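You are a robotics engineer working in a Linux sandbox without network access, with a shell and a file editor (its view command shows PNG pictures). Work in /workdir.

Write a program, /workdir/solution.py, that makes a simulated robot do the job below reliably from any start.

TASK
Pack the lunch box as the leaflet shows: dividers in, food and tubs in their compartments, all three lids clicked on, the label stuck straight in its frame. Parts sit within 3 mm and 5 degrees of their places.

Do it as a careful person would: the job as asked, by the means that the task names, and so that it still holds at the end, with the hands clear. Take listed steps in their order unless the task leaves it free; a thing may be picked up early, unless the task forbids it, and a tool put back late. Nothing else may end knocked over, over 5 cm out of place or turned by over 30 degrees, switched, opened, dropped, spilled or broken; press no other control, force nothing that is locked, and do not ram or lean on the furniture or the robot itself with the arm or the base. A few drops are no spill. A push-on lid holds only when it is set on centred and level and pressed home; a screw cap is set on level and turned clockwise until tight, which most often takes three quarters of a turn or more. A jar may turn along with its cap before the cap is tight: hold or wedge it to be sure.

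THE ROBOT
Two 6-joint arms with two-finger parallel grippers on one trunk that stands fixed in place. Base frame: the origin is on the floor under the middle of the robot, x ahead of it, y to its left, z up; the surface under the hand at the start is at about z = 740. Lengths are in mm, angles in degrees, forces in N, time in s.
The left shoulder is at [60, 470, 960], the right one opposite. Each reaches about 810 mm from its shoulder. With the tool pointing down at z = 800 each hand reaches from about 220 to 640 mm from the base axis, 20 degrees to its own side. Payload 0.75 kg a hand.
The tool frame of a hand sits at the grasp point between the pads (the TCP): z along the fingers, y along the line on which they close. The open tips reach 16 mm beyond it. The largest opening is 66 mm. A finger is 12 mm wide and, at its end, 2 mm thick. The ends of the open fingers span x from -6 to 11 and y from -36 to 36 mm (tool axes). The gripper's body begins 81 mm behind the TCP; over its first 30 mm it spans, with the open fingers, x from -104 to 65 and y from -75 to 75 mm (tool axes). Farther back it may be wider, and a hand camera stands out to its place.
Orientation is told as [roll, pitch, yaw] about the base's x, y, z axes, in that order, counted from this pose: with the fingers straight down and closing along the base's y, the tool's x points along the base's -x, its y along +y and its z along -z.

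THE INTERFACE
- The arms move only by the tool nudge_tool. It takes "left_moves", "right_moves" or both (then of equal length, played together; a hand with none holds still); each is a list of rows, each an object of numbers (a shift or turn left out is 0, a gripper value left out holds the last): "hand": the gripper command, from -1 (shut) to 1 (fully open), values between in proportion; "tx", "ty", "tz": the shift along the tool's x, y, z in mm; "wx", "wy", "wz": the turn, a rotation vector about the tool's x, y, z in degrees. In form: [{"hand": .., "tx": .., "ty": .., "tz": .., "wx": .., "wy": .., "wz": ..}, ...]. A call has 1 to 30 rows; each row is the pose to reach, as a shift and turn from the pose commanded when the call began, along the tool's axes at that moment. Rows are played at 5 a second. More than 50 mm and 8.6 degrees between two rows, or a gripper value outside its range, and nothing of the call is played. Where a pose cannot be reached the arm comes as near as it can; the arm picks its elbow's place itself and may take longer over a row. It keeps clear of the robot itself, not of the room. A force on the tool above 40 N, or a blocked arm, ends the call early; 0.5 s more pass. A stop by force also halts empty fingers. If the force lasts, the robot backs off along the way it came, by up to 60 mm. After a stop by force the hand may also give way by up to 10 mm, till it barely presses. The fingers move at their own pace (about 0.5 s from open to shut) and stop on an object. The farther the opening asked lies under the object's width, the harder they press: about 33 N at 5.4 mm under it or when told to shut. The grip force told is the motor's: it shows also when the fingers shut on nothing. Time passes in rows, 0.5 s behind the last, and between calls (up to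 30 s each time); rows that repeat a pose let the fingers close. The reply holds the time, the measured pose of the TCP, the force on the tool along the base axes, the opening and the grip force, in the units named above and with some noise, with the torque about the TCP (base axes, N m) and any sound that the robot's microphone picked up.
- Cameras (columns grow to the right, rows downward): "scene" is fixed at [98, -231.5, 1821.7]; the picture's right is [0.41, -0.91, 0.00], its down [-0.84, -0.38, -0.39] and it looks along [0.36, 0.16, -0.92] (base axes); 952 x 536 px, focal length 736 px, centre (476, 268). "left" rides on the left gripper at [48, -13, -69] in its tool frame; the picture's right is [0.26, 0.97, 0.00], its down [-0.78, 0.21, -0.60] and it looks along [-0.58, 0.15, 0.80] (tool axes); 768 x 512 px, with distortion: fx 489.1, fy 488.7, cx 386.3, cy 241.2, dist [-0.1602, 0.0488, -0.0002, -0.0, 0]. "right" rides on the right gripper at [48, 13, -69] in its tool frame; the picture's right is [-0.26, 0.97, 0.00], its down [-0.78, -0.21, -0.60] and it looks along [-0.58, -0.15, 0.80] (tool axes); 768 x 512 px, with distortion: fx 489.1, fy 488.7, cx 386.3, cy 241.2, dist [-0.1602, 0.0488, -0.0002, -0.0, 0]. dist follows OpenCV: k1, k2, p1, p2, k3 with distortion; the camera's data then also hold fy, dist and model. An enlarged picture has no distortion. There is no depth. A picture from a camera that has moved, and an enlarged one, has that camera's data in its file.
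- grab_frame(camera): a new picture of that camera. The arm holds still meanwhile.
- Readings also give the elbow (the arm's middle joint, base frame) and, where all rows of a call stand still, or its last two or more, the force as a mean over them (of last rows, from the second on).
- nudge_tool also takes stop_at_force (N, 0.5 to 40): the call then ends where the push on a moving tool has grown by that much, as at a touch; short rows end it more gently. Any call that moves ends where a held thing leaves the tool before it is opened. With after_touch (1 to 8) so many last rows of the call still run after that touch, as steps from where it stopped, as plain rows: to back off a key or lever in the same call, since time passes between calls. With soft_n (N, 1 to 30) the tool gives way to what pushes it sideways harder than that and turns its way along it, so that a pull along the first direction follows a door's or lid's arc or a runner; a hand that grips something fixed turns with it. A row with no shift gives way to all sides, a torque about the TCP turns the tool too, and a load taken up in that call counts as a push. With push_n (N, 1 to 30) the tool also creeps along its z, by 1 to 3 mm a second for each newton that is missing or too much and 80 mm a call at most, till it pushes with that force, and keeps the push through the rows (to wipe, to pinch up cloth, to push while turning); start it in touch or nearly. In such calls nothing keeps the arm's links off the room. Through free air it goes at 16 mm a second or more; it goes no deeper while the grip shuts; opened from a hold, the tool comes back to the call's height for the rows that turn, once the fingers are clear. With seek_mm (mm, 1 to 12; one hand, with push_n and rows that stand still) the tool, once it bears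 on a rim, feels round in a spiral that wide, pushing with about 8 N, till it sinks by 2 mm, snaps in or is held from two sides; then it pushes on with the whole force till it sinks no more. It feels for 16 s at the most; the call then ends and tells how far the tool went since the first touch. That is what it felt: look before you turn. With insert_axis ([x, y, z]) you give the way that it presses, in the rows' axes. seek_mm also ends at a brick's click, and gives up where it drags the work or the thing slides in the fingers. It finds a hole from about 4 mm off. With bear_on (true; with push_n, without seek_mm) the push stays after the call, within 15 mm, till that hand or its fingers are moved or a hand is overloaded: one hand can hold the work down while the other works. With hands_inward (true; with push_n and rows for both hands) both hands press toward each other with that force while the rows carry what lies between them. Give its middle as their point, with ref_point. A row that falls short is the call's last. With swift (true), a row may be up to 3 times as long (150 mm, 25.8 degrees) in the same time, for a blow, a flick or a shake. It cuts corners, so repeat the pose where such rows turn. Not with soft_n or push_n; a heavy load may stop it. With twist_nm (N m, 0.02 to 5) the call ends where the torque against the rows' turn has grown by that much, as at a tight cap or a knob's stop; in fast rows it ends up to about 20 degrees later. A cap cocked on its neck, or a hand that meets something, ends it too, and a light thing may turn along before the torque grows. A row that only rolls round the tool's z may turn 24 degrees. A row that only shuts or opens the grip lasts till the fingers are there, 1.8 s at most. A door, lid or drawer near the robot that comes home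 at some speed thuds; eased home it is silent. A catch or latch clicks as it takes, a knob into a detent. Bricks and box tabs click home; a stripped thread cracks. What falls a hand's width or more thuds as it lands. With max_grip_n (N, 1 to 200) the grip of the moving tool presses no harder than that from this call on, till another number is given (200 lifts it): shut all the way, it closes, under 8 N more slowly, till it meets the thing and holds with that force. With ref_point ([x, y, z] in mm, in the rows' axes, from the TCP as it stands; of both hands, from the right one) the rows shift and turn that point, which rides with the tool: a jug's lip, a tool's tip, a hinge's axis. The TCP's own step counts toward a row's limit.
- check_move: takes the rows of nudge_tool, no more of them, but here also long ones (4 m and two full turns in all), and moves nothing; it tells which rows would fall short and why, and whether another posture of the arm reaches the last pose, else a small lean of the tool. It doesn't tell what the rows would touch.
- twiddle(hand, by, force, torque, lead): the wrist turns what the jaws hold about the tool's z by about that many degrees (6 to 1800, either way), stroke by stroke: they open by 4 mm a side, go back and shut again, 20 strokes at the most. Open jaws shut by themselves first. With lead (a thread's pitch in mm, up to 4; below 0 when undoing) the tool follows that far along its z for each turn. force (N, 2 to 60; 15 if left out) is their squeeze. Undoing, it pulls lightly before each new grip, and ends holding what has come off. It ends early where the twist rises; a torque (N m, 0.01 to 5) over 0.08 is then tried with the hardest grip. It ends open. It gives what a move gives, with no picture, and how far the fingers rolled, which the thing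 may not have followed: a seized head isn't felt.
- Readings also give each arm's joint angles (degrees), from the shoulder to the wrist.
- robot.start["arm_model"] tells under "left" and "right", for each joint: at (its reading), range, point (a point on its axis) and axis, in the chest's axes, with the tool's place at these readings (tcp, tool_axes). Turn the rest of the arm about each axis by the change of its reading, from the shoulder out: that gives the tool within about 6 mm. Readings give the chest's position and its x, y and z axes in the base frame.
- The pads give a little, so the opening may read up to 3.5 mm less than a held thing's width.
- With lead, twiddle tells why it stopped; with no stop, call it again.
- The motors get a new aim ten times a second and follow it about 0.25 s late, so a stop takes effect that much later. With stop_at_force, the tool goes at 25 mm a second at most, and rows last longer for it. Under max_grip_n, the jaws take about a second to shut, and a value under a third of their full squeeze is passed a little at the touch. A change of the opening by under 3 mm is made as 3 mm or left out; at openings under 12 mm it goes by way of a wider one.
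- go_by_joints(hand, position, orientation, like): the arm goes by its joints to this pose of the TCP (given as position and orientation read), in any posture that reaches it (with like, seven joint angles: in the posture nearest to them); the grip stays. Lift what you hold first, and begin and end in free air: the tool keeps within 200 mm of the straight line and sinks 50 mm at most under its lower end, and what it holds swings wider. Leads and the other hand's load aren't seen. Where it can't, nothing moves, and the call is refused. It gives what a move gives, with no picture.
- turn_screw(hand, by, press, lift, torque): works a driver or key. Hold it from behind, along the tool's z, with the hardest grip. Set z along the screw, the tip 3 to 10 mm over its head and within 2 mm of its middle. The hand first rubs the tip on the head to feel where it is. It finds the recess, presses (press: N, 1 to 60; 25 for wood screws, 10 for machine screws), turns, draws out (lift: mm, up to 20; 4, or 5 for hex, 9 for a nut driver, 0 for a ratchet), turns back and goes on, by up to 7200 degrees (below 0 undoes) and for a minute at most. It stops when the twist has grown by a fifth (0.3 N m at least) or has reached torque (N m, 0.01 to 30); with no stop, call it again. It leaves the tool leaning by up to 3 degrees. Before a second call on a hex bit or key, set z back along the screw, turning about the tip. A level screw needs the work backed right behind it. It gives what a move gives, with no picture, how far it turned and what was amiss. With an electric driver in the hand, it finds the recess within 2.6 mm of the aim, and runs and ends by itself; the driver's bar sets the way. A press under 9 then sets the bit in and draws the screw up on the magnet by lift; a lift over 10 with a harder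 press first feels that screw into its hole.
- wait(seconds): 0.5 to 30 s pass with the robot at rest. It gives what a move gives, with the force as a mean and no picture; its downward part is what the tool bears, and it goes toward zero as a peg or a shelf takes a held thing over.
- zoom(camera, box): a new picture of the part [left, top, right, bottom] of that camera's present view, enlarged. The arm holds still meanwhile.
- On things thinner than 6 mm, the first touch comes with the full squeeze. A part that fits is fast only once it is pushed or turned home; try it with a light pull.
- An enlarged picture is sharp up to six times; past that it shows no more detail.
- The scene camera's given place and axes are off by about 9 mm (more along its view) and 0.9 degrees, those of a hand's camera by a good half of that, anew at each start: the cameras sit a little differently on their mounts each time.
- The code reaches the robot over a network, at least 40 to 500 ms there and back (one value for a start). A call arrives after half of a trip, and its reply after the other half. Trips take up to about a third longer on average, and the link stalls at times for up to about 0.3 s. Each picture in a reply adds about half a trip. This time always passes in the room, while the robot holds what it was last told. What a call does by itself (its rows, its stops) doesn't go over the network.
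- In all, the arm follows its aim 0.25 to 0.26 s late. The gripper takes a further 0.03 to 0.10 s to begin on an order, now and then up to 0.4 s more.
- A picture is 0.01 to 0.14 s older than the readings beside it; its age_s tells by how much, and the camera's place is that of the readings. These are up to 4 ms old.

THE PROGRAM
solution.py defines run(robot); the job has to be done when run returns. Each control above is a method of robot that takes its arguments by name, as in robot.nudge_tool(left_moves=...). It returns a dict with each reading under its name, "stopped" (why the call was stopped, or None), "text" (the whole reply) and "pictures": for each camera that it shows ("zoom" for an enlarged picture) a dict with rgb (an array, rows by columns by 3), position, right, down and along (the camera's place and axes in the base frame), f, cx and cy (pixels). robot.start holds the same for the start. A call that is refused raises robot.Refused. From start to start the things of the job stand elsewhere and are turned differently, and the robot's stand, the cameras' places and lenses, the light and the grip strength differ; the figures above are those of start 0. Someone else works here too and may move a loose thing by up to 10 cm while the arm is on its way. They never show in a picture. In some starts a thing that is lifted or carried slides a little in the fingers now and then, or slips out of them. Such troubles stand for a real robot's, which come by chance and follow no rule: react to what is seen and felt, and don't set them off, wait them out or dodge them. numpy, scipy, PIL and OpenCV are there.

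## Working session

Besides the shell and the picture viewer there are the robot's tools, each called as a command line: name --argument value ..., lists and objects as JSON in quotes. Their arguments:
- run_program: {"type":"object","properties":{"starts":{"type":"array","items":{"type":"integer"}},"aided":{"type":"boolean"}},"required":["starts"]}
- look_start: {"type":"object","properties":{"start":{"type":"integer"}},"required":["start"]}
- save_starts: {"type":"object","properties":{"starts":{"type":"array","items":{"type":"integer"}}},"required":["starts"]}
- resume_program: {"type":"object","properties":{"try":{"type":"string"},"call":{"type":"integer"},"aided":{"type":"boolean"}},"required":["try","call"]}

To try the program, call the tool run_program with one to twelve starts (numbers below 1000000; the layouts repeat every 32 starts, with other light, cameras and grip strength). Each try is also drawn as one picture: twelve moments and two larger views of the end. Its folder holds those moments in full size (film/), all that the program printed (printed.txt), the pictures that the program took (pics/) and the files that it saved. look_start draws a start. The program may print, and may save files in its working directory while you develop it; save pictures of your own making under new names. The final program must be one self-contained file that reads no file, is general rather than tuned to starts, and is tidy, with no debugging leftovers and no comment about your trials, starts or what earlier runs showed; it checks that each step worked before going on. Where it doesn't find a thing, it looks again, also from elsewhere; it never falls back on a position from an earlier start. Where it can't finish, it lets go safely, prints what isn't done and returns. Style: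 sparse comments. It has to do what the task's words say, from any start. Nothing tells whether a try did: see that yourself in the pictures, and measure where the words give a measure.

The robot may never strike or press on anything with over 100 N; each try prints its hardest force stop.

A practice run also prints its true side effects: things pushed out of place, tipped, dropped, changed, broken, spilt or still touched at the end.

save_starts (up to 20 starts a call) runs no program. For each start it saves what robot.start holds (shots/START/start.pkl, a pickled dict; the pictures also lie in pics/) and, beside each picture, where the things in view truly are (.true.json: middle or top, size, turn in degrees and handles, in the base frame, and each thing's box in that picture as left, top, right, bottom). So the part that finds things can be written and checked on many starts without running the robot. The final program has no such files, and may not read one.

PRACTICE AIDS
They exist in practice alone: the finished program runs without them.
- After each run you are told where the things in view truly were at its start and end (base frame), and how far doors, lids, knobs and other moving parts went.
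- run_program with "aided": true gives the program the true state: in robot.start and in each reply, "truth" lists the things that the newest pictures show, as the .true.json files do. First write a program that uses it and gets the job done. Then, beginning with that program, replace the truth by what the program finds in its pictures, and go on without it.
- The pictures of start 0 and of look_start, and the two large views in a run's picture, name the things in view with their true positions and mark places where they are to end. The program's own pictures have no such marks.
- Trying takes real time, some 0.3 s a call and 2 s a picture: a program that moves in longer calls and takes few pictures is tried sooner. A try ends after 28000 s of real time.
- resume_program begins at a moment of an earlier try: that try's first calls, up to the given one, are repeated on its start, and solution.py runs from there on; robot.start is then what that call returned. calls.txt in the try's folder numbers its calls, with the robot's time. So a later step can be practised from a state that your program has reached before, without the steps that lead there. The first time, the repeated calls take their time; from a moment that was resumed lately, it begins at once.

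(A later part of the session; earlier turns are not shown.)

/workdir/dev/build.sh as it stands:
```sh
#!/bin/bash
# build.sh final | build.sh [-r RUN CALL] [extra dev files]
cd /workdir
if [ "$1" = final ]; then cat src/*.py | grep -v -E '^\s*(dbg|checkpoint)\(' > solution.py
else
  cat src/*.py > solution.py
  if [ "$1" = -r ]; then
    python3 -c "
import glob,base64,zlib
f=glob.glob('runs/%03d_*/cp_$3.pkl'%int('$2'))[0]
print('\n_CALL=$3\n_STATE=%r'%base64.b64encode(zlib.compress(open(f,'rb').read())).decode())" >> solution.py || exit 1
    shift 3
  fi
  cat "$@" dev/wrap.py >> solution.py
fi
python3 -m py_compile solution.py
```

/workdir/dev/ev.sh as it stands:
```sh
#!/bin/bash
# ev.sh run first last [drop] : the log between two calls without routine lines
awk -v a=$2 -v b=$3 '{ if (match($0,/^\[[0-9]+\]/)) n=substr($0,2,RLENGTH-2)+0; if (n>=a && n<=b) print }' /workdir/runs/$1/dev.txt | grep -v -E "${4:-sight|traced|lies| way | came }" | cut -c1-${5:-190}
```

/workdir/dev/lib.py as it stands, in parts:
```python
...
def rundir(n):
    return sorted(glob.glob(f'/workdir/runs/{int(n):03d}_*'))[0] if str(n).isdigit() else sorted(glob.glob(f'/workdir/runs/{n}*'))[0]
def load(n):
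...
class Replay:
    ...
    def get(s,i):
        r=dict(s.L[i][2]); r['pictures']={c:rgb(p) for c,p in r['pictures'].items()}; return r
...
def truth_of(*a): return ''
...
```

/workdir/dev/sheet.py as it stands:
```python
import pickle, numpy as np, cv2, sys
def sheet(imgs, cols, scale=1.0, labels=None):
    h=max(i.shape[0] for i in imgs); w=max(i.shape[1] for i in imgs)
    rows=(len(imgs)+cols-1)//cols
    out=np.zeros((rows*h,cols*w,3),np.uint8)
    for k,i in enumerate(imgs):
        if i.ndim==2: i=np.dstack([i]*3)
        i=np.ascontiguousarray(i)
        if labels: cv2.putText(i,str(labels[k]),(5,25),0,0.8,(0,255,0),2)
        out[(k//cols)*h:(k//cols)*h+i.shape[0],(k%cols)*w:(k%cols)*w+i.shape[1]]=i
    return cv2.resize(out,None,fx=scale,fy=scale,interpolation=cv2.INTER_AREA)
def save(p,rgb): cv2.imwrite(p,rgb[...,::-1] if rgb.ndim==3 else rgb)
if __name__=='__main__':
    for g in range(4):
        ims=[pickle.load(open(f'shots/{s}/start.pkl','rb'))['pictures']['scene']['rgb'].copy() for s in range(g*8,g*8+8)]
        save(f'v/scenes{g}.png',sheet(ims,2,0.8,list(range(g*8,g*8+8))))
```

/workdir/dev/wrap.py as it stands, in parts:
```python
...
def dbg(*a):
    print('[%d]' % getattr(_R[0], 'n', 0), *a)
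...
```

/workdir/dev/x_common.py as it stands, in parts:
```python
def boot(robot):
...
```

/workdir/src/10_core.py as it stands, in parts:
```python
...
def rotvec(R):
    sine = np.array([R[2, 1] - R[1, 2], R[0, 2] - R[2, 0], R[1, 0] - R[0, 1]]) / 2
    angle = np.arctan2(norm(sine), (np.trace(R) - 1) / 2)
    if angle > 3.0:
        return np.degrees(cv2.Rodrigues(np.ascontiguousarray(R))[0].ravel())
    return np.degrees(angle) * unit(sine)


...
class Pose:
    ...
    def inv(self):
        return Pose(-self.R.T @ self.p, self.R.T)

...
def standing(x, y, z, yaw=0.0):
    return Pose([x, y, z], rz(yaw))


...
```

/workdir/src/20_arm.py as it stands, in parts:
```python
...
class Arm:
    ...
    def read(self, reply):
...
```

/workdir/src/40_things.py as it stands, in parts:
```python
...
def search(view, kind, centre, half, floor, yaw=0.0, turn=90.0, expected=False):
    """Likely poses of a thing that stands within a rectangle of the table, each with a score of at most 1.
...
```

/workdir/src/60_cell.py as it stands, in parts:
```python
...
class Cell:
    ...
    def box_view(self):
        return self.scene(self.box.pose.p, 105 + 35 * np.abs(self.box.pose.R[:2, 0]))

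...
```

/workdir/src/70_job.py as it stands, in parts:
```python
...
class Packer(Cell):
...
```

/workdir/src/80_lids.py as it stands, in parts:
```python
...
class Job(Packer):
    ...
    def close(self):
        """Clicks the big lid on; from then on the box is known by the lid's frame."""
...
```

```bash
cd /workdir && cat > dev/t_tub.py <<'EOF'
exec(open('/workdir/dev/lib.py').read())
import re
for n in sys.argv[1:]:
    L=load(n); txt=open(rundir(n)+'/dev.txt').read(); first=int(re.search(r'\[(\d+)\]    lies sauce',txt)[1]); last=None; print('==',n)
    for i in range(first,len(L)):
        T=L[i][2].get('truth')
        if not T or not L[i][2]['pictures']: continue
        b=[t for t in T if 'cream' in t['name']]; tubs=[t for t in T if t['name'] in('radish tub','sauce tub')]
        if not b or len(tubs)<2: continue
        tubs.sort(key=lambda t:t['name']); b=b[0]
        cur=np.r_[b['centre'][:2],b['yaw'],tubs[0]['centre'][:2],tubs[1]['centre'][:2]]
        if last is None or np.abs(cur-last).max()>0:
            B=min((standing(*b['centre'][:2],0,b['yaw']+a) for a in(0,180)),key=lambda B:B.inv()(tubs[0]['centre'])[1])
            print(i,cur,B.inv()(tubs[0]['centre'])[:2]-[0,-43],B.inv()(tubs[1]['centre'])[:2]-[80,-43])
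        last=cur
EOF
python3 dev/t_tub.py 043_start15 043_start6 043_start9 042_start2; bash dev/ev.sh 043_start9 514 527 "sight|traced|lies| way " ; bash dev/ev.sh 043_start6 586 596 "sight|traced|lies| way "
```

```text
== 043_start15
514 [ 359. -247.  -91.  316. -247.  315. -326.] [0.75 0.01] [-0.24  0.39]
561 [ 359. -247.  -91.  315. -248.  315. -326.] [ 1.77 -0.98] [-0.24  0.39]
572 [ 359. -247.  -91.  315. -249.  315. -326.] [ 2.77 -0.96] [-0.24  0.39]
627 [ 359. -247.  -91.  315. -249.  315. -327.] [ 2.77 -0.96] [0.76 0.4 ]
647 [ 360. -242.  -91.  316. -245.  315. -324.] [ 3.77 -0.94] [ 2.77 -0.56]
713 [ 359. -242.  -91.  316. -245.  315. -324.] [3.75 0.06] [2.76 0.44]
== 043_start6
474 [ 337. -200.   92.  294. -201.  296. -281.] [-0.5  -0.01] [-0.48 -0.8 ]
535 [ 337. -200.   92.  295. -201.  296. -281.] [-0.47  0.99] [-0.48 -0.8 ]
547 [ 337. -200.   92.  295. -202.  296. -281.] [0.53 0.96] [-0.48 -0.8 ]
586 [ 337. -200.   92.  295. -202.  296. -282.] [0.53 0.96] [ 0.52 -0.84]
599 [ 336. -200.   92.  295. -202.  295. -283.] [0.57 1.96] [ 1.52 -0.87]
625 [ 336. -206.   93.  294. -207.  295. -288.] [-1.2   1.01] [-0.26 -2.24]
638 [ 336. -206.   93.  294. -207.  294. -288.] [-1.2   1.01] [-0.31 -3.23]
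== 043_start9
486 [ 371. -101.   81.  329.  -96.  316. -174.] [1.63 0.73] [0.71 0.1 ]
514 [ 371. -101.   81.  329.  -97.  316. -174.] [2.62 0.89] [0.71 0.1 ]
568 [ 371. -101.   81.  329.  -97.  315. -174.] [2.62 0.89] [ 0.86 -0.89]
580 [ 371. -101.   81.  329.  -97.  315. -175.] [2.62 0.89] [ 1.85 -0.73]
663 [ 370. -102.   81.  328.  -98.  315. -176.] [2.62 0.89] [1.69 0.25]
674 [ 370. -102.   81.  328.  -98.  314. -176.] [2.62 0.89] [ 1.85 -0.73]
697 [ 370. -102.   81.  328.  -98.  315. -176.] [2.62 0.89] [1.69 0.25]
721 [ 370. -102.   81.  327.  -99.  314. -176.] [3.76 0.06] [ 1.85 -0.73]
730 [ 369. -102.   81.  326.  -99.  313. -176.] [3.76 0.06] [ 1.85 -0.73]
== 042_start2
455 [ 351. -174.  -86.  308. -176.  312. -257.] [-1.   -0.03] [ 0.08 -1.69]
501 [ 351. -174.  -86.  308. -177.  312. -257.] [-0.01 -0.1 ] [ 0.08 -1.69]
535 [ 351. -174.  -86.  308. -177.  313. -257.] [-0.01 -0.1 ] [ 0.15 -0.7 ]
548 [ 351. -174.  -86.  308. -177.  313. -258.] [-0.01 -0.1 ] [ 1.14 -0.77]
571 [ 350. -175.  -86.  307. -179.  312. -261.] [ 0.99 -0.17] [ 3.14 -0.91]
585 [ 350. -175.  -86.  307. -179.  311. -260.] [ 0.99 -0.17] [ 2.07 -1.83]
611 [ 350. -175.  -86.  307. -179.  312. -260.] [ 0.99 -0.17] [ 2.14 -0.84]
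624 [ 349. -175.  -86.  306. -179.  311. -261.] [ 0.99 -0.17] [ 3.14 -0.91]
[516]       came [-0.24 -1.11 -1.34 -0.36 -0.3   0.01]
[522]       press 0 [-0.49  0.12  1.72 -0.23  0.04  0.17] [-0.2  0.2  2. ]
[523]       press 5 [-0.73 -0.68 -0.09 -0.11  0.2  -0.12] [-0.8 -1.3  8.9]
[524]       press 10 [-0.53 -0.77 -0.29 -0.09  0.06 -0.12] [-1.1 -1.2 13.5]
[525]       press 15 [-0.72 -1.08 -0.37 -0.25  0.18 -0.12] [ 0.1 -2.5 16.3]
   <call 526 t=1113.4> None ['heard: snap']
[526]       press 20 [-0.53 -0.78 -1.58 -0.25  0.19 -0.02] [ 1.5  0.1 20.1]
[588]       came [ 0.26 -3.14 -0.89 -0.31 -0.18  0.07]
[591]       press 0 [-0.39 -0.37  0.6  -0.04  0.02  0.08] [1.4 0.2 3.9]
[592]       press 5 [-0.39 -0.36  0.3  -0.04  0.02 -0.22] [-1.5 -1.4 10.3]
[593]       press 10 [-0.71 -0.37  0.29  0.04  0.08 -0.22] [ 1.   0.9 12.3]
[594]       press 15 [-0.83  0.03  0.08  0.12  0.14 -0.42] [ 0.5 -0.5 15.9]
   <call 595 t=1083.0> None ['heard: snap']
[595]       press 20 [-0.82 -0.55 -0.82  0.05  0.08 -0.41] [ 1.3  1.1 16.2]
```

```bash
cd /workdir && for r in 043_start15 043_start6 043_start9 043_start28 043_start17 043_start23 043_start5 043_start37 043_start12; do echo == $r; awk '/big lid (right|left)/{p=1} /label plan/{p=0} p' runs/$r/dev.txt | grep -E "big lid (right|left)|spot|in hand|lid lies|snap" | cut -c1-175 | sed 's/fit 1.00//'; done; awk '/big lid (right|left)/{p=1} /label plan/{p=0} p' runs/043_start6/dev.txt | grep -E "hook|press|sight"
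```

```text
== 043_start15
[628] big lid right boxed cost 2.7 lean 0 [ 348.57 -246.92  781.5 ] [-28.12  20.85 125.68  -1.28  31.36 -32.66] [ 26.55  13.91 124.97  -1.31  38.99  25.69]
[630]    spot [1.61 1.1  0.  ]
[637]    in hand [ 1.62 -2.21 -3.32 -0.54  0.56  0.08]  vis 0.45 [ 348.35 -251.38  829.16] -90.4 0.5 [([359.0, -247.0, 765.0], -91.0, 0)]
   <call 646 t=1351.5> None ['heard: snap']
[647]    lid lies True [-5.29  1.26 -0.   -0.    0.   -0.16] 
== 043_start6
[600] big lid right boxed cost 2.7 lean 0 [ 336.74 -199.33  781.5 ] [-26.03  16.7  133.62   2.95  29.49 -29.32] [ 32.88  15.16 122.64   2.31  41.84  31.5 ]
[602]    spot [0.4  0.72 0.  ]
[613]    in hand [ 1.11 -2.94 -3.28  1.14  1.55  0.08]  vis 0.48 [ 336.78 -206.39  828.81] -87.5 2.5 [([336.0, -200.0, 765.0], 92.0, 0)]
[625]    lid lies True [ 6.41  0.23 -0.   -0.   -0.    0.38] 
   <call 634 t=1140.7> None ['heard: snap']
== 043_start9
[581] big lid right boxed cost 3.6 lean 0 [ 366.43 -102.04  781.5 ] [-10.65  17.5  131.95   1.89  29.15  -3.68] [ 43.57  25.49 104.51   1.72  48.44  55.12]
[583]    spot [-3.04  1.17  0.  ]
[591]    in hand [-1.47 -3.33  0.19  1.47  0.31  0.16]  vis 0.36 [ 366.99 -107.16  825.14] -99.3 2.4 [([371.0, -102.0, 764.0], -99.0, 0)]
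[601]    lid lies True [-0.55  1.21 -0.   -0.   -0.    0.14] 
   <call 616 t=1273.7> None ['heard: snap']
== 043_start28
[648] big lid right boxed cost 3.9 lean 0 [ 433.7  -183.43  781.5 ] [-13.53  21.64 123.78   4.97  33.33 -18.12] [ 27.78  26.88 102.04   4.41  49.67  32.35]
[650]    spot [ 0.08 -0.4   0.  ]
[657]    in hand [-0.18 -3.37 -0.87  1.4   0.26  0.22]  vis 0.36 [ 432.42 -189.34  825.39] -95.0 2.2 [([438.0, -181.0, 764.0], -95.0, 0)]
[668]    lid lies True [ 0.01  0.04 -0.   -0.   -0.    0.02] 
   <call 679 t=1268.7> None ['heard: snap']
== 043_start17
[636] big lid right boxed cost 2.2 lean 0 [ 374.35 -128.52  781.5 ] [ -5.39  18.46 130.3    6.89  32.09  -9.2 ] [ 37.63  24.67 105.49   7.08  50.17  39.28]
[638]    spot [0.22 1.21 0.  ]
[645]    in hand [ 0.27 -2.47 -1.92  0.03  0.32 -0.  ]  vis 0.49 [ 373.04 -133.44  826.67] -92.1 0.9 [([374.0, -124.0, 765.0], -92.0, 0)]
[658]    lid lies True [ 1.07  0.2  -0.   -0.    0.   -0.02] 
   <call 668 t=1565.8> None ['heard: snap']
== 043_start23
[605] big lid right boxed cost 3.0 lean 0 [320.22 -88.98 781.5 ] [  0.24  13.13 140.4    3.46  27.34  -7.4 ] [ 46.35  24.68 105.83   3.38  50.08  36.87]
[607]    spot [0.7  0.33 0.  ]
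[615]    in hand [-0.19 -2.57 -1.71  0.48 -0.01  0.09]  vis 0.44 [321.06 -93.84 825.18] -80.1 1.3 [([318.0, -89.0, 765.0], -80.0, 0)]
[625]    lid lies True [ 1.58 -1.04 -0.    0.   -0.    0.04] 
   <call 636 t=1302.8> None ['heard: snap']
== 043_start5
[528] big lid right boxed cost 3.5 lean 0 [ 300.89 -230.27  781.5 ] [-26.4   18.39 130.2    1.3   32.5  -23.71] [ 31.07   9.93 131.19   0.92  39.9   26.56]
[530]    spot [-0.74  0.97  0.  ]
[538]    in hand [ 0.88 -2.5  -1.71  0.69  0.21 -0.54]  vis 0.42 [ 300.73 -235.9   827.69] -84.3 1.3 [([302.0, -234.0, 765.0], -85.0, 0)]
[549]    lid lies True [ 0.75 -0.53  0.    0.   -0.   -0.05] 
   <call 561 t=1097.4> None ['heard: snap']
== 043_start37
[578] big lid right boxed cost 3.9 lean 0 [ 303.   -230.82  781.5 ] [-26.41  18.28 130.2    1.2   32.59 -23.62] [ 30.85  10.15 130.78   0.91  40.13  26.01]
[580]    spot [-1.03  0.91  0.  ]
[587]    in hand [ 0.22 -2.34 -0.76  0.79  0.04  0.09]  vis 0.40 [ 304.54 -235.43  828.08] -84.4 1.2 [([304.0, -234.0, 765.0], -85.0, 0)]
[599]    lid lies True [ 2.93 -0.73  0.    0.   -0.    0.23] 
   <call 609 t=1325.8> None ['heard: snap']
== 043_start12
[644] big lid right boxed cost 3.2 lean 0 [ 353.53 -208.39  781.5 ] [-36.67  12.68 141.07  -3.85  25.91 -33.68] [ 32.5   17.17 119.55  -3.6   43.23  32.15]
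[646]    spot [-0.24  1.23  0.  ]
[653]    in hand [ -6.3   -2.7   -3.88  -0.13 -20.78   0.23]  vis 0.45 [ 360.51 -215.    827.47] -88.2 20.3 [([354.0, -210.0, 765.0], -88.0, 0)]
[663]    lid lies True [ 1.69  0.09 -0.   -0.    0.    0.15] 
   <call 672 t=1241.7> None ['heard: snap']
[612]       sight box [ 336.66 -199.35  740.  ] -87.6 score 1 fit 1.00 vis 0.75 [([336.0, -200.0, 765.0], 92.0, 0)]
[619]       hook [-1.32 -1.41 -1.2  -0.44 -0.06  0.24] [0.5 0.2 1. ] [([336.0, -200.0, 765.0], 92.0, 0)]
[620]       hook [ 0.62  0.1  -0.    0.07 -0.22  0.33] [ 6.3  5.  -3.8] [([336.0, -200.0, 765.0], 92.0, 0)]
[621]       hook [ 0.69 -0.03  1.09  0.04 -0.18  0.04] [ 5.8  5.1 -3.9] [([336.0, -200.0, 765.0], 92.0, 0)]
[622]       hook [ 1.75  0.07  5.24 -0.23 -0.06  0.14] [-0.8 -0.2 17.5] [([336.0, -200.0, 765.0], 92.0, 0)]
[630]       press 0 [ 0.6   0.73  1.69 -0.04 -0.26  0.22] [-1.2 -0.8  7.9]
[631]       press 5 [ 0.59  0.85  1.59  0.03 -0.33  0.32] [ 0.2  1.3 13.5]
[632]       press 10 [ 0.66  0.73  1.47  0.17 -0.19  0.43] [ 0.5  0.8 17. ]
[633]       press 15 [ 0.56  0.53  1.37  0.18 -0.18  0.43] [ 1.4  2.8 19.3]
[634]       press 20 [ 0.63  0.76  0.36  0.32 -0.33  0.44] [ 2.4  2.8 22.3]
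[638]       sight box [ 336.64 -205.59  740.  ] -87.2 score 1 fit 1.00 vis 1.00 [([336.0, -206.0, 765.0], 93.0, 0)]
```

```bash
cd /workdir && cat > dev/x_hook.py <<'EOF'

_hook = Packer.hook_on
def hook_on(self, arm, goal, held):
    send = arm.send
    def logged(*a, **k):
        r = send(*a, **k); self.box_view()
        dbg('   H', (goal.inv() * arm.pose * held).p, rotvec((goal.inv() * arm.pose * held).R), arm.force, truth_of('cream'), [t[0] for t in truth_of(' tub') if t[0][2] < 765])
        return r
    arm.send = logged
    _hook(self, arm, goal, held)
    del arm.send
Packer.hook_on = hook_on
def run(robot):
    c = boot(robot); c.close(); c.box_view(); dbg(truth_of('cream'), [t[0] for t in truth_of(' tub') if t[0][2] < 765])
EOF
sed -i "s#glob.glob('runs/%03d_\*/cp_\$3.pkl'%int('\$2'))#glob.glob('runs/$2*/cp_\$3.pkl')#" dev/build.sh; grep -n glob.glob dev/build.sh; ls runs/043_start15/cp_6* runs/043_start6/cp_[56]*
```

```text
10:f=glob.glob('runs/*/cp_$3.pkl')[0]
runs/043_start15/cp_627.pkl
runs/043_start15/cp_63.pkl
runs/043_start15/cp_659.pkl
runs/043_start15/cp_678.pkl
runs/043_start6/cp_547.pkl
runs/043_start6/cp_564.pkl
runs/043_start6/cp_599.pkl
runs/043_start6/cp_637.pkl
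runs/043_start6/cp_65.pkl
```

```bash
cd /workdir && cat dev/build.sh && ls dev && wc -l src/*.py && ls runs | tail -30
```

```text
#!/bin/bash
# build.sh final | build.sh [-r RUN CALL] [extra dev files]
cd /workdir
if [ "$1" = final ]; then cat src/*.py | grep -v -E '^\s*(dbg|checkpoint)\(' > solution.py
else
  cat src/*.py > solution.py
  if [ "$1" = -r ]; then
    python3 -c "
import glob,base64,zlib
f=glob.glob('runs/*/cp_$3.pkl')[0]
print('\n_CALL=$3\n_STATE=%r'%base64.b64encode(zlib.compress(open(f,'rb').read())).decode())" >> solution.py || exit 1
    shift 3
  fi
  cat "$@" dev/wrap.py >> solution.py
fi
python3 -m py_compile solution.py
base0.py
build.sh
cal0.pkl
cal0.py
cal007.pkl
cal1.py
cal2.py
calls.py
ed.py
ev.py
ev.sh
fing.py
food.pkl
kin0.py
lagfit.py
lib.py
log.sh
m.py
mkdata.py
scene007.pkl
score.py
see.py
servo_log.py
sheet.py
stiff.py
stiff2.py
sum.sh
surv.py
t_23.py
t_bias.py
t_box.py
t_cal.py
t_cal2.py
t_cal3.py
t_cal4.py
t_choose.py
t_creep.py
t_crop.py
t_ends.py
t_fit.py
t_hand.py
t_hand2.py
t_joint.py
t_label.py
t_lid.py
t_lid2.py
t_lid3.py
t_lid4.py
t_lids.py
t_look.py
t_mask.py
t_piv.py
t_plan.py
t_prof.py
t_rel.py
t_relay.py
t_rib.py
t_room.py
t_scene.py
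t_scene2.py
t_search.py
t_shape.py
t_spot.py
t_stats.py
t_trim.py
t_tub.py
vis0.py
wrap.py
x_all.py
x_big.py
x_big2.py
x_close.py
x_common.py
x_div.py
x_hook.py
x_lab.py
x_lab2.py
x_lab3.py
x_lab_common.py
x_lid.py
x_lid2.py
x_look.py
x_pack.py
x_probe.py
x_servo.py
x_survey.py
x_tubs.py
x_zoom.py
   300 src/10_core.py
   255 src/20_arm.py
   226 src/30_calib.py
   302 src/40_things.py
   166 src/50_plan.py
   318 src/60_cell.py
   418 src/70_job.py
   323 src/80_lids.py
  2308 total
041_start28
041_start3
041_start31
041_start37
041_start46
041_start8
042_start12
042_start16
042_start17
042_start2
042_start23
042_start26
042_start28
042_start29
042_start3
042_start37
042_start46
042_start8
043_start1
043_start12
043_start15
043_start17
043_start20
043_start23
043_start28
043_start29
043_start37
043_start5
043_start6
043_start9
```

```bash
cd /workdir && cat src/70_job.py
```

```text
# ---------------------------------------------------------------- pick and place

SKIRT = 8.5
SMALL = (CROQUETTE, RIB, BITE, ROLL, RADISH, SAUCE, TUB_LID, CAPPED_TUB)
SLIDING = np.array([3.0, 0.7, 2.0, 0.5, 3.0, 2.0])


def holds(arm, kind):
    return arm.gap == 0 and arm.width > max(0.5, kind.width - 8)


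class Packer(Cell):
    def lookout(self, arm, tool, thing, gap):
        """A pose close above a grasp from which the hand's camera sees the thing."""
        points, solids = hand_points(gap), self.solids()
        for height in range(80 if thing.kind is BIG_LID else int(thing.kind.height - thing.kind.hold) + 22, 130, 6):
            for pose in (tool * Pose([14, 0, height / tool.R[2, 2]]), tool * Pose([0, 0, height / tool.R[2, 2]])):
                if clearance([pose], points, solids)[0] > 11 and arm.joints(pose, None, 2, 2) is not None:
                    return pose
        return tool.up(CARRY - TABLE)

    def spot(self, arm, thing):
        """Corrects a loose thing's pose by the hand's camera; for a thing in the box, the arm's."""
        kind, before = thing.kind, thing.pose
        if thing.box and kind is not BIG_LID:
            self.trimmed_glance(arm)
            return
        view = self.glance(arm)
        if isinstance(kind, Divider):
            pose, fitting, visible = fit_pose(kind, thing.pose, [view], LYING * [0, 1, 1, 1, 1, 0.3] + 0.01, 6.0)
            seen = fitting > 0.6 and visible > 0.06
            thing.put(pose, thing.box)
        elif kind is TUB_LID:
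            seen = kind.traced(view, before)
            thing.put(seen or before)
        else:
            seen = self.resight(view, thing, 9, 0)
        if not seen:
            thing.put(before)
            # A thing that the scene camera has twice put in the same place is there.
            if not (thing.last and norm(thing.last.p - before.p) < 3):
                thing.lose()
                raise Mishap("the %s isn't where it was" % kind.name)
        dbg("   spot", before.to(thing.pose)[[0, 1, 5]])

    def hide_others(self, view, thing):
        for solid in walls(self.box.pose, *BOX, 3):
            if (view.pose.p - solid.pose.p) @ unit((solid.pose.p - self.box.pose.p) * [1, 1, 0]) > 0:
                view.hide(solid.corners(), 2)
        for other in self.things:
            if other.box and other is not thing and other.seat.p[2] + other.kind.height > thing.seat.p[2] + 10:
                view.hide(other.pose(other.kind.hull), 1.2 * view.pixels_per_mm(other.pose.p))

    def take(self, thing, plan):
        """Returns the thing's pose in tool axes."""
        arm, kind = plan.arm, thing.kind
        wide = max(plan.gap, 36 * (kind in (LONG, SHORT)))
        self.travel(arm, self.lookout(arm, thing.pose * plan.taking, thing, wide), gap=wide)
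        self.spot(arm, thing)
        if wide > plan.gap:
            arm.set_gap(plan.gap)
        tool = thing.pose * plan.taking
        height = max(kind.height - kind.hold + 12, min(arm.pose.p[2] - tool.p[2], 45))
        above = tool * Pose([0, 0, height / tool.R[2, 2]])
        above = above if arm.joints(above, arm.q, 2, 2) is not None else tool.up(height)
        arm.go(above, speed=70)
        if plan.gap - grip_width(kind) < 12:
            arm.settle(above, 1.0, PAD, 2.5, 1.5)
        self.lower(arm, tool, 14 if thing.box else 45)
        # Rounded food that is gripped too high is squeezed out of the fingers.
        aim, tall = tool.up(-0.8 * (kind.rough > 1.5)), kind.height > 35
        arm.settle(aim, 1.0 if thing.box else 2.2 if tall else 1.5, PAD, 2.5 if tall else 1.5, 1.2, 3)
        width = arm.set_gap(0, kind.squeeze)
        dbg("   grip", tool.to(arm.pose), "width %.1f force %.1f" % (width, arm.reply[arm.side + "_finger_force"]))
        if abs(width - kind.width) > 4.5 or width < 0.8:
            arm.set_gap(plan.gap)
            raise Mishap("the fingers missed the %s" % kind.name)
        held, ideal = arm.pose.inv() * thing.pose, plan.hanging.inv()
        ideal.p[[0, 2]] += (held(plan.taking(PAD)) - ideal(plan.taking(PAD)))[[0, 2]]
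        return ideal

    def lower(self, arm, goal, step, lag=4.5):
        """Goes down in steps, so that whatever is in the way is only touched lightly."""
        way = arm.pose.p - goal.p
        way = way if norm(way[:2]) > 3.5 else UP * way[2]
        count = max(1, int(np.ceil((way[2] - 2) / step)))
        for left in range(count - 1, -1, -1):
            stage = goal.shifted(way * left / count)
            done = arm.go(stage, speed=45)
            dbg("      lower", stage.to(arm.pose), arm.force)
            if not done or arm.pose.p[2] - stage.p[2] > lag:
                raise Mishap("the %s hand met something on its way down" % arm.side)

    def withdraw(self, arm):
        """Draws the open fingers back along their own length."""
        back = arm.pose * Pose([0, 0, -26])
        if arm.pose.p[2] < CARRY + 10 and arm.pose.R[2, 2] > -0.995 and arm.joints(back, arm.q, 2, 2) is not None:
            arm.go(back, speed=50)

    def in_hand(self, arm, thing, held, views):
        if thing.kind in (LONG, SHORT):
            return self.pivoted(arm, thing.kind, held, views)
        sigma = SLIDING / thing.kind.rough ** np.array([0, 1, 0.5, 1, 1, 2])
        pose, fitting, visible = fit_pose(thing.kind.boxed, arm.pose * held, views, sigma, 7.0, arm.pose * Pose(PAD))
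        dbg("   in hand", held.to(arm.pose.inv() * pose), "fit %.2f vis %.2f" % (fitting, visible), pose.p, "%.1f %.1f" % (pose.yaw, pose.tilt), truth_of("", pose.p))
        return arm.pose.inv() * pose if fitting > 0.35 and visible > 0.15 else held

    def pivoted(self, arm, kind, held, views):
        """Seen nearly edge-on, a divider shows no more than how far it has turned between the pads."""
        def turned_by(angle):
            return Pose(PAD, ry(angle)) * Pose(-PAD) * held

        fits = [fit_pose(kind, arm.pose * turned_by(angle), views, [1.5, 0.6, 1.5, 0.5, 4, 0.7], 3.0, arm.pose * Pose(PAD))
                for angle in (0, -5, 5, -10, 10, -15, 15, -20, 20)]
        pose, fitting, visible = max(fits, key=lambda fit: fit[1] * fit[2])
        angle = held.to(arm.pose.inv() * pose)[4]
        dbg("   pivoted %.1f fit %.2f vis %.2f" % (angle, fitting, visible), truth_of("", pose.p))
        if fitting < 0.7 or visible < 0.15 or abs(angle) < 3:
            return held
        # An end that stands very high has lain on the wall, so it reaches farther than was thought.
        return turned_by(angle) * Pose([4 * np.sign(pose.R[2, 0]) * (abs(angle) > 8), 0, 0])

    def tool_for(self, kind, goal, held, plan):
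        """The tool's pose that brings the held thing to its goal; round and soft things aren't set level anew."""
        tool = goal * held.inv()
        if kind.round or kind.rough > 1:
            R = (goal * plan.hanging).R
            R = R if kind.round else rz(goal.yaw - Pose(R=R @ held.R).yaw) @ R
            middle = UP * kind.height / 2
            # Let go from leaning fingers, a thing slides a little down the lower one.
            tool = Pose(goal(middle) - R @ held(middle) - 2.4 * R[2, 1] * R[:, 1] * [1, 1, 0], R)
        return tool

    def carry(self, thing, plan, held, seat):
        """Brings a gripped thing above its seat in the box or, with no seat, its spot on the table. Returns goal and held."""
        arm, kind = plan.arm, thing.kind
        goal = self.box.pose * seat if seat else plan.end
        tool = self.tool_for(kind, goal, held, plan)
        change = arm.pose.to(tool)
        if seat and norm(change[:3]) < 15 and norm(change[3:]) < 14 and kind not in (LONG, SHORT, TUB_LID, BIG_LID):
            arm.go(arm.pose.up(3), tool.up(3), speed=20)
            return goal, held
        level = CARRY + 25 * (kind is BIG_LID)
        above = tool.up(level - goal.p[2] if seat else 25)
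        self.travel(arm, above, thing, held, level=level)
        if not holds(arm, kind):
            raise Mishap("the %s slipped out" % kind.name)
        if not seat:
            return goal, held
        views = [self.box_view()]
        # Under the big lid the rim shows too poorly for more than a check.
        if not self.resight_box(views[0], 12, 4, 0.55 if kind is BIG_LID else 0.78):
            self.track_box()
        if norm((self.box.pose * seat).p - goal.p) > 12:
            raise Mishap("the box has moved")
        if norm(arm.pose.p - above.p) > 40:
            self.travel(arm, above, thing, held, level=level)
            views = [self.box_view()]
        if kind is BIG_LID:
            views.append(self.glance(arm))
        elif kind in (LONG, SHORT):
            views.append(self.trimmed_glance(arm, (arm.pose * held)(kind.hull)))
        else:
            views = [self.trimmed_glance(arm, (arm.pose * held)(kind.hull))]
            for other in self.things:
                if other.box and kind.marks is None:
                    views[0].hide(other.pose(other.kind.hull))
        return self.box.pose * seat, self.in_hand(arm, thing, held, views)

    def set_down(self, thing, plan, goal, held, boxed):
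        arm, kind = plan.arm, thing.kind
        tool = self.tool_for(kind, goal, held, plan)
        middle = held(UP * kind.height / 2)
        if kind is BIG_LID and boxed:
            self.hook_on(arm, goal, held)
            arm.set_gap(30)
            return thing.put(goal, self.box)
        if kind in (LONG, SHORT):
            self.slot_in(arm, kind, goal, held)
        elif boxed and kind is TUB_LID:
            arm.go(tool.up(9), speed=50)
            arm.settle(tool.up(9), 0.5, middle, 1.2, 1.0)
        elif boxed and arm.pose.p[2] > tool.p[2] + 15:
            entry = tool.up(TABLE + BOX[2] + 3 - goal.p[2])
            arm.go(entry, speed=50)
            arm.settle(entry, 1.2, middle, 2.0, 1.2)
        if kind not in (LONG, SHORT):
            self.lower(arm, tool.up(1.5), 16 if boxed else 30)
            arm.settle(tool.up(1.5), 0.7 if boxed else 2.5, middle, 1.2, 1.2, 6)
        dbg("   release", tool.to(arm.pose), arm.force)
        if not holds(arm, kind):
            raise Mishap("the %s slipped out" % kind.name)
        gap = self.room_to_open(arm, thing, goal.p[2] if kind is not TUB_LID else TABLE)
        if arm.set_gap(gap) < gap - 1.5:
            # Fingers that are wedged between the walls would drag the box along.
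            arm.set_gap(arm.width)
        self.withdraw(arm)
        thing.put(goal, self.box if boxed else None)

    def slot_in(self, arm, kind, goal, held):
        """Dips one end of a divider between its guides, sets it against that wall, and then lets the other end in."""
        def tool(end, shift, first, second):
            slope = np.degrees(np.arcsin((second - first) / (2 * kind.half[0])))
            return goal * Pose([end * shift, 0, BOX[2] - FLOOR + (first + second) / 2], ry(end * slope)) * held.inv()

        def spare(end):
            q = arm.joints(tool(end, 5, -10, 9), arm.q, 0.5, 0.0)
            return -np.inf if q is None else min(np.abs(q - arm.limits.T).min(), abs(q[4]))

        end = max((1, -1), key=spare)
        arm.go(tool(end, -5, 7, 26), speed=50)
        arm.settle(tool(end, -5, 7, 26), 1.0, held([end * kind.half[0], 0, 0]), 2.0, 0.5, 6)
        for stage in ((-5, -10, 9), (4.5, -10, 9), (5, -11, -11)):
            arm.go(tool(end, *stage), speed=20, free=False)
            dbg("      slot", end, tool(end, *stage).to(arm.pose), arm.force)
        seated = (goal * Pose([end * 3, 0, 0]) * held.inv())
        self.lower(arm, seated, 18, 7.5)
        arm.go(seated.up(-5), speed=20, free=False)

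    def hook_on(self, arm, goal, held):
        """Hangs one corner of the big lid over the box, draws it against the walls and then lets the rest down."""
        far = -np.sign(held.inv().p[0])
        side = -np.sign(goal.inv()(arm.shoulder)[1])
        outward = np.array([far, side, 0.0])
        corner = outward * BOX + UP * SKIRT

        def tool(shift, height, lean):
            lid = goal * Pose(corner + shift * outward + height * UP, rot(lean * np.array([-5 * side, 3.5 * far, 0])))
            return lid * Pose(-corner) * held.inv()

        arm.go(tool(3, SKIRT + 5, 1), speed=40)
        arm.settle(tool(3, SKIRT + 5, 1), 1.2, held(corner), 1.5, 0.6)
        for stage in (tool(3, 1.5, 1), tool(-2.5, 1.5, 1), tool(-2.5, 0.5, 0.4), tool(-2, -1.5, 0)):
            arm.go(stage, speed=14, free=False)
            dbg("      hook", stage.to(arm.pose), arm.force, truth_of("cream"))

    def room_to_open(self, arm, thing, floor):
        """The opening that leaves the fingers about as far from other things as from the one they let go."""
        solids = self.solids(thing) + [Solid(standing(0, 0, 0), 2000, 2000, floor - 1)]
        for play in (9, 7, 5.5, 4.5, 3.5):
            gap = min(OPENING, arm.width + 2 * play)
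            if clearance([arm.pose], hand_points(round(gap)), solids)[0] > play / 2 - 1:
                break
        return gap

    def free_room(self):
        """Points of the table and the tray, and how far each is from anything that isn't a known loose thing."""
        centre, half = (440, 50), (250, 370)
        view = self.scene(centre, half)
        top, seen, grid = view.flat(view.rgb, centre, half, TABLE, 2.0)
        level = top.mean(2)
        plain = seen & (np.ptp(top, axis=2) < 0.14 * level) & (np.abs(np.log(level / cv2.medianBlur(level, 5))) < 0.05)
        plain &= np.abs(np.log(level / view.brightness)) < 0.35
        for thing in self.things:
            if thing.pose and thing.kind in SMALL:
                plain |= solid_of(thing.kind, thing.pose).distance(grid + 15 * UP) < 22
        plain[:3] = plain[-3:] = plain[:, :3] = plain[:, -3:] = False
        room = 2.0 * cv2.distanceTransform(cv2.medianBlur(plain.view(np.uint8), 3), cv2.DIST_L2, 5)
        return grid, np.minimum(room, solid_of(LUNCH_BOX, self.box.pose).distance(grid + 15 * UP))

    def relay(self, thing, goal, solids, ground, aside):
        """The cost of going by way of a free spot, and the plan to that spot."""
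        kind, (grid, room), best = thing.kind, ground, (np.inf, None)
        for solid in solids:
            room = np.minimum(room, solid.distance(grid + 8 * UP))
        reach = np.array([np.linalg.norm((grid - arm.shoulder)[..., :2], axis=-1) for arm in self.arms])
        distances = [norm((thing.pose.p - arm.shoulder)[:2]) for arm in self.arms]
        # The best spots are in easy reach of both hands; a far thing may first have to be drawn nearer to one.
        wishes = [(np.abs(reach.max(0) - 560), False)] * 6
        if min(distances) > 640 or aside:
            wishes += [(np.abs(reach[np.argmin(distances)] - 580), True)] * 4
        barred = (room < kind.half[1] + 7) | (np.linalg.norm(grid - thing.pose.p, axis=-1) < 100 * aside)
        cramped = 3 * np.maximum(kind.half[0] + 30 - room, 0) + 1e4 * barred
        for unease, roundabout in wishes:
            index = np.unravel_index((unease + cramped).argmin(), room.shape)
            if cramped[index] >= 1e4 or best[0] < 8:
                break
            for yaw in (0,) if kind.round else range(0, 180, 30):
                spot = standing(*grid[index][:2], self.floor_at(grid[index]), yaw)
                if Solid(spot, *kind.half, 10, kind.corner).distance(grid[room < 1] + 5 * UP).min(initial=9) < 6:
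                    continue
                second = best_plan(self.arms, kind, spot, goal, solids, self.leaflet)
                rest = second.cost if second else 14 if roundabout and (aside or unease[index] < 40) else np.inf
                first = rest < best[0] and best_plan(self.arms, kind, thing.pose, spot, solids, self.leaflet)
                if first and first.cost + rest < best[0]:
                    best = (first.cost + rest, first)
            cramped[np.linalg.norm(grid - grid[index], axis=-1) < 30] = 2e4
        return best

    def choose(self, thing, aside, ground, without=None):
        """The plan for a thing's next move, what it costs with what must follow, and whether it ends in the box."""
        kind, goal, solids = thing.kind, self.box.pose * thing.place, self.solids(thing, without)
        plan = not aside and best_plan(self.arms, kind, thing.pose, goal, solids, self.leaflet,
                                       (4, 2.5, 1) if thing.box and kind is not BIG_LID else (7, 4.5),
                                       (lambda arm, q: 10 * self.covering(arm, q)) if kind is BIG_LID else None)
        cost = plan.cost if plan else np.inf
        if kind in SMALL and (not plan or cost > 12 and not thing.box):
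            detour, first = self.relay(thing, goal, solids, ground(), aside)
            if detour + 6 < cost:
                return first, detour, False
        return plan, cost, True

    def in_the_way(self, thing, ground, most):
        """A neighbour, or something between the hands, without which a thing could be moved for less than most."""
        def distance(other):
            return min(norm(other.pose.p - thing.pose.p), 50 + norm(other.pose.p[:2] - [440, 0]) + 100 * bool(other.box))

        others = [other for other in self.things if other is not thing and other.pose and other.kind in SMALL]
        options = [(self.choose(thing, False, ground, other)[1], k, other)
                   for k, other in enumerate(sorted(others, key=distance)[:4])]
        return next((other for cost, _, other in sorted(options) if cost < most and self.choose(other, True, ground)[0]), None)

    def move(self, thing, aside=False):
        """One pick and place toward the thing's place, or to a spot aside. Returns whether it went to its place."""
        kind, ground = thing.kind, functools.lru_cache(self.free_room)
        plan, cost, boxed = self.choose(thing, aside, ground)
        neighbour = cost > 30 and not aside and self.in_the_way(thing, ground, cost - 14)
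        if neighbour:
            self.fetch(neighbour, aside=True)
            return False
        if not plan:
            raise Stuck("the %s can't be brought to its place" % kind.name)
        dbg(thing.kind.name, plan.arm.side, "boxed" if boxed else "relay", "cost %.1f lean %.0f" % (plan.cost, 180 - plan.taking.tilt), plan.end.p, plan.arm.joints(thing.pose * plan.taking), plan.arm.joints(plan.end * plan.hanging))
        held = self.take(thing, plan)
        boxed = self.deliver(thing, plan, held, boxed)
        self.park(plan.arm)
        return boxed

    def deliver(self, thing, plan, held, boxed):
        """Carries a gripped thing to the end of its plan; if it won't go there, back to where it came from."""
        arm, kind, seat = plan.arm, thing.kind, self.box.pose.inv() * plan.end if boxed else None
        origin, back = (thing.pose, thing.box and thing.seat), False
        thing.lose()
        for attempt in range(6):
            try:
                goal, held = self.carry(thing, plan, held, seat)
                self.set_down(thing, plan, goal, held, bool(seat))
                return boxed and not back
            except Mishap as mishap:
                dbg("   mishap", mishap)
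                if not holds(arm, kind):
                    thing.lose((arm.pose * held).p)
                    if seat and norm((self.box.pose * seat).p - thing.last.p) < 25 and kind not in (LONG, SHORT):
                        thing.put(self.box.pose * seat, self.box)
                    raise
                if (attempt > 2 or isinstance(mishap, OutOfReach)) and kind not in (LONG, SHORT):
                    (plan.end, seat), back = origin, True
        raise Failed("the %s doesn't go into its place" % kind.name)

    def fetch(self, thing, aside=False):
        """Goes on until a thing has been set down at its place, or aside."""
        spotted = False
        while True:
            checkpoint(self)
            thing.tries += 1
            if thing.tries > 12:
                raise Failed("the %s isn't in its place" % thing.kind.name)
            try:
                if not thing.pose:
                    self.find(thing)
                if not thing.box and not spotted:
                    self.update(thing)
                spotted = False
                if self.move(thing, aside) or aside and not thing.box:
                    return
            except Mishap as mishap:
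                dbg("   mishap", mishap)
                spotted = isinstance(mishap, OutOfReach)
                for arm in self.arms:
                    if arm.gap:
                        self.withdraw(arm)
                    self.park(arm)
                self.inspect()
                if not aside and thing.miss()[0] < 2.3 and thing.miss()[1] < 4:
                    return

    def inspect(self):
        """Measures where the things in the box lie."""
        view = self.track_box()
        blocked = view.hidden.copy()
        for thing in self.things:
            view.hidden = blocked.copy()
            if thing.slotted:
                pose, fitting, _ = fit_pose(thing.kind, self.box.pose * thing.place, [view], LYING * [0, 0.1, 1, 1, 1, 0.01] + 0.01, 1.5)
                thing.put(pose if fitting > 0.7 else thing.pose, self.box)
                dbg("   lies", thing.kind.name, "%.2f" % fitting, thing.place.to(thing.seat)[[0, 1]], true_seat(thing))
            elif thing.box:
                self.hide_others(view, thing)
                seen = self.resight(view, thing, 8, 2 if thing.kind.half[0] > 50 else 12)
                dbg("   lies", thing.kind.name, seen, thing.place.to(thing.seat)[[0, 1]], "%.1f" % wrap(thing.seat.yaw - thing.place.yaw, 180), true_seat(thing))
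                if not seen and self.shown(view, thing):
                    thing.lose()

    def shown(self, view, thing):
        return view.shows(thing.pose(thing.look.outline(thing.pose, view.pose.p)[0])).mean() > 0.4

    def pack(self, things):
        """Moves the things in their order until all lie in their places."""
        while True:
            amiss = [thing for thing in things if max(thing.miss()[0], 0.62 * thing.miss()[1]) > thing.limit]
            for thing in things:
                thing.limit = thing.limit if thing in amiss else max(thing.limit, 2.85)
            if not amiss:
                return
            thing, middle_bite = amiss[0], self.of_kind(BITE)[-1]
            thing.placings += bool(thing.box)
            thing.limit = 2.3 + 0.2 * thing.placings
            try:
                if thing.kind is BITE and thing is not middle_bite and middle_bite.box:
                    self.fetch(middle_bite, aside=True)
                self.fetch(thing)
            except Stuck:
                if thing.miss()[0] > 10 or thing.miss()[1] > 16:
                    raise
                thing.limit = 10
            self.inspect()
```

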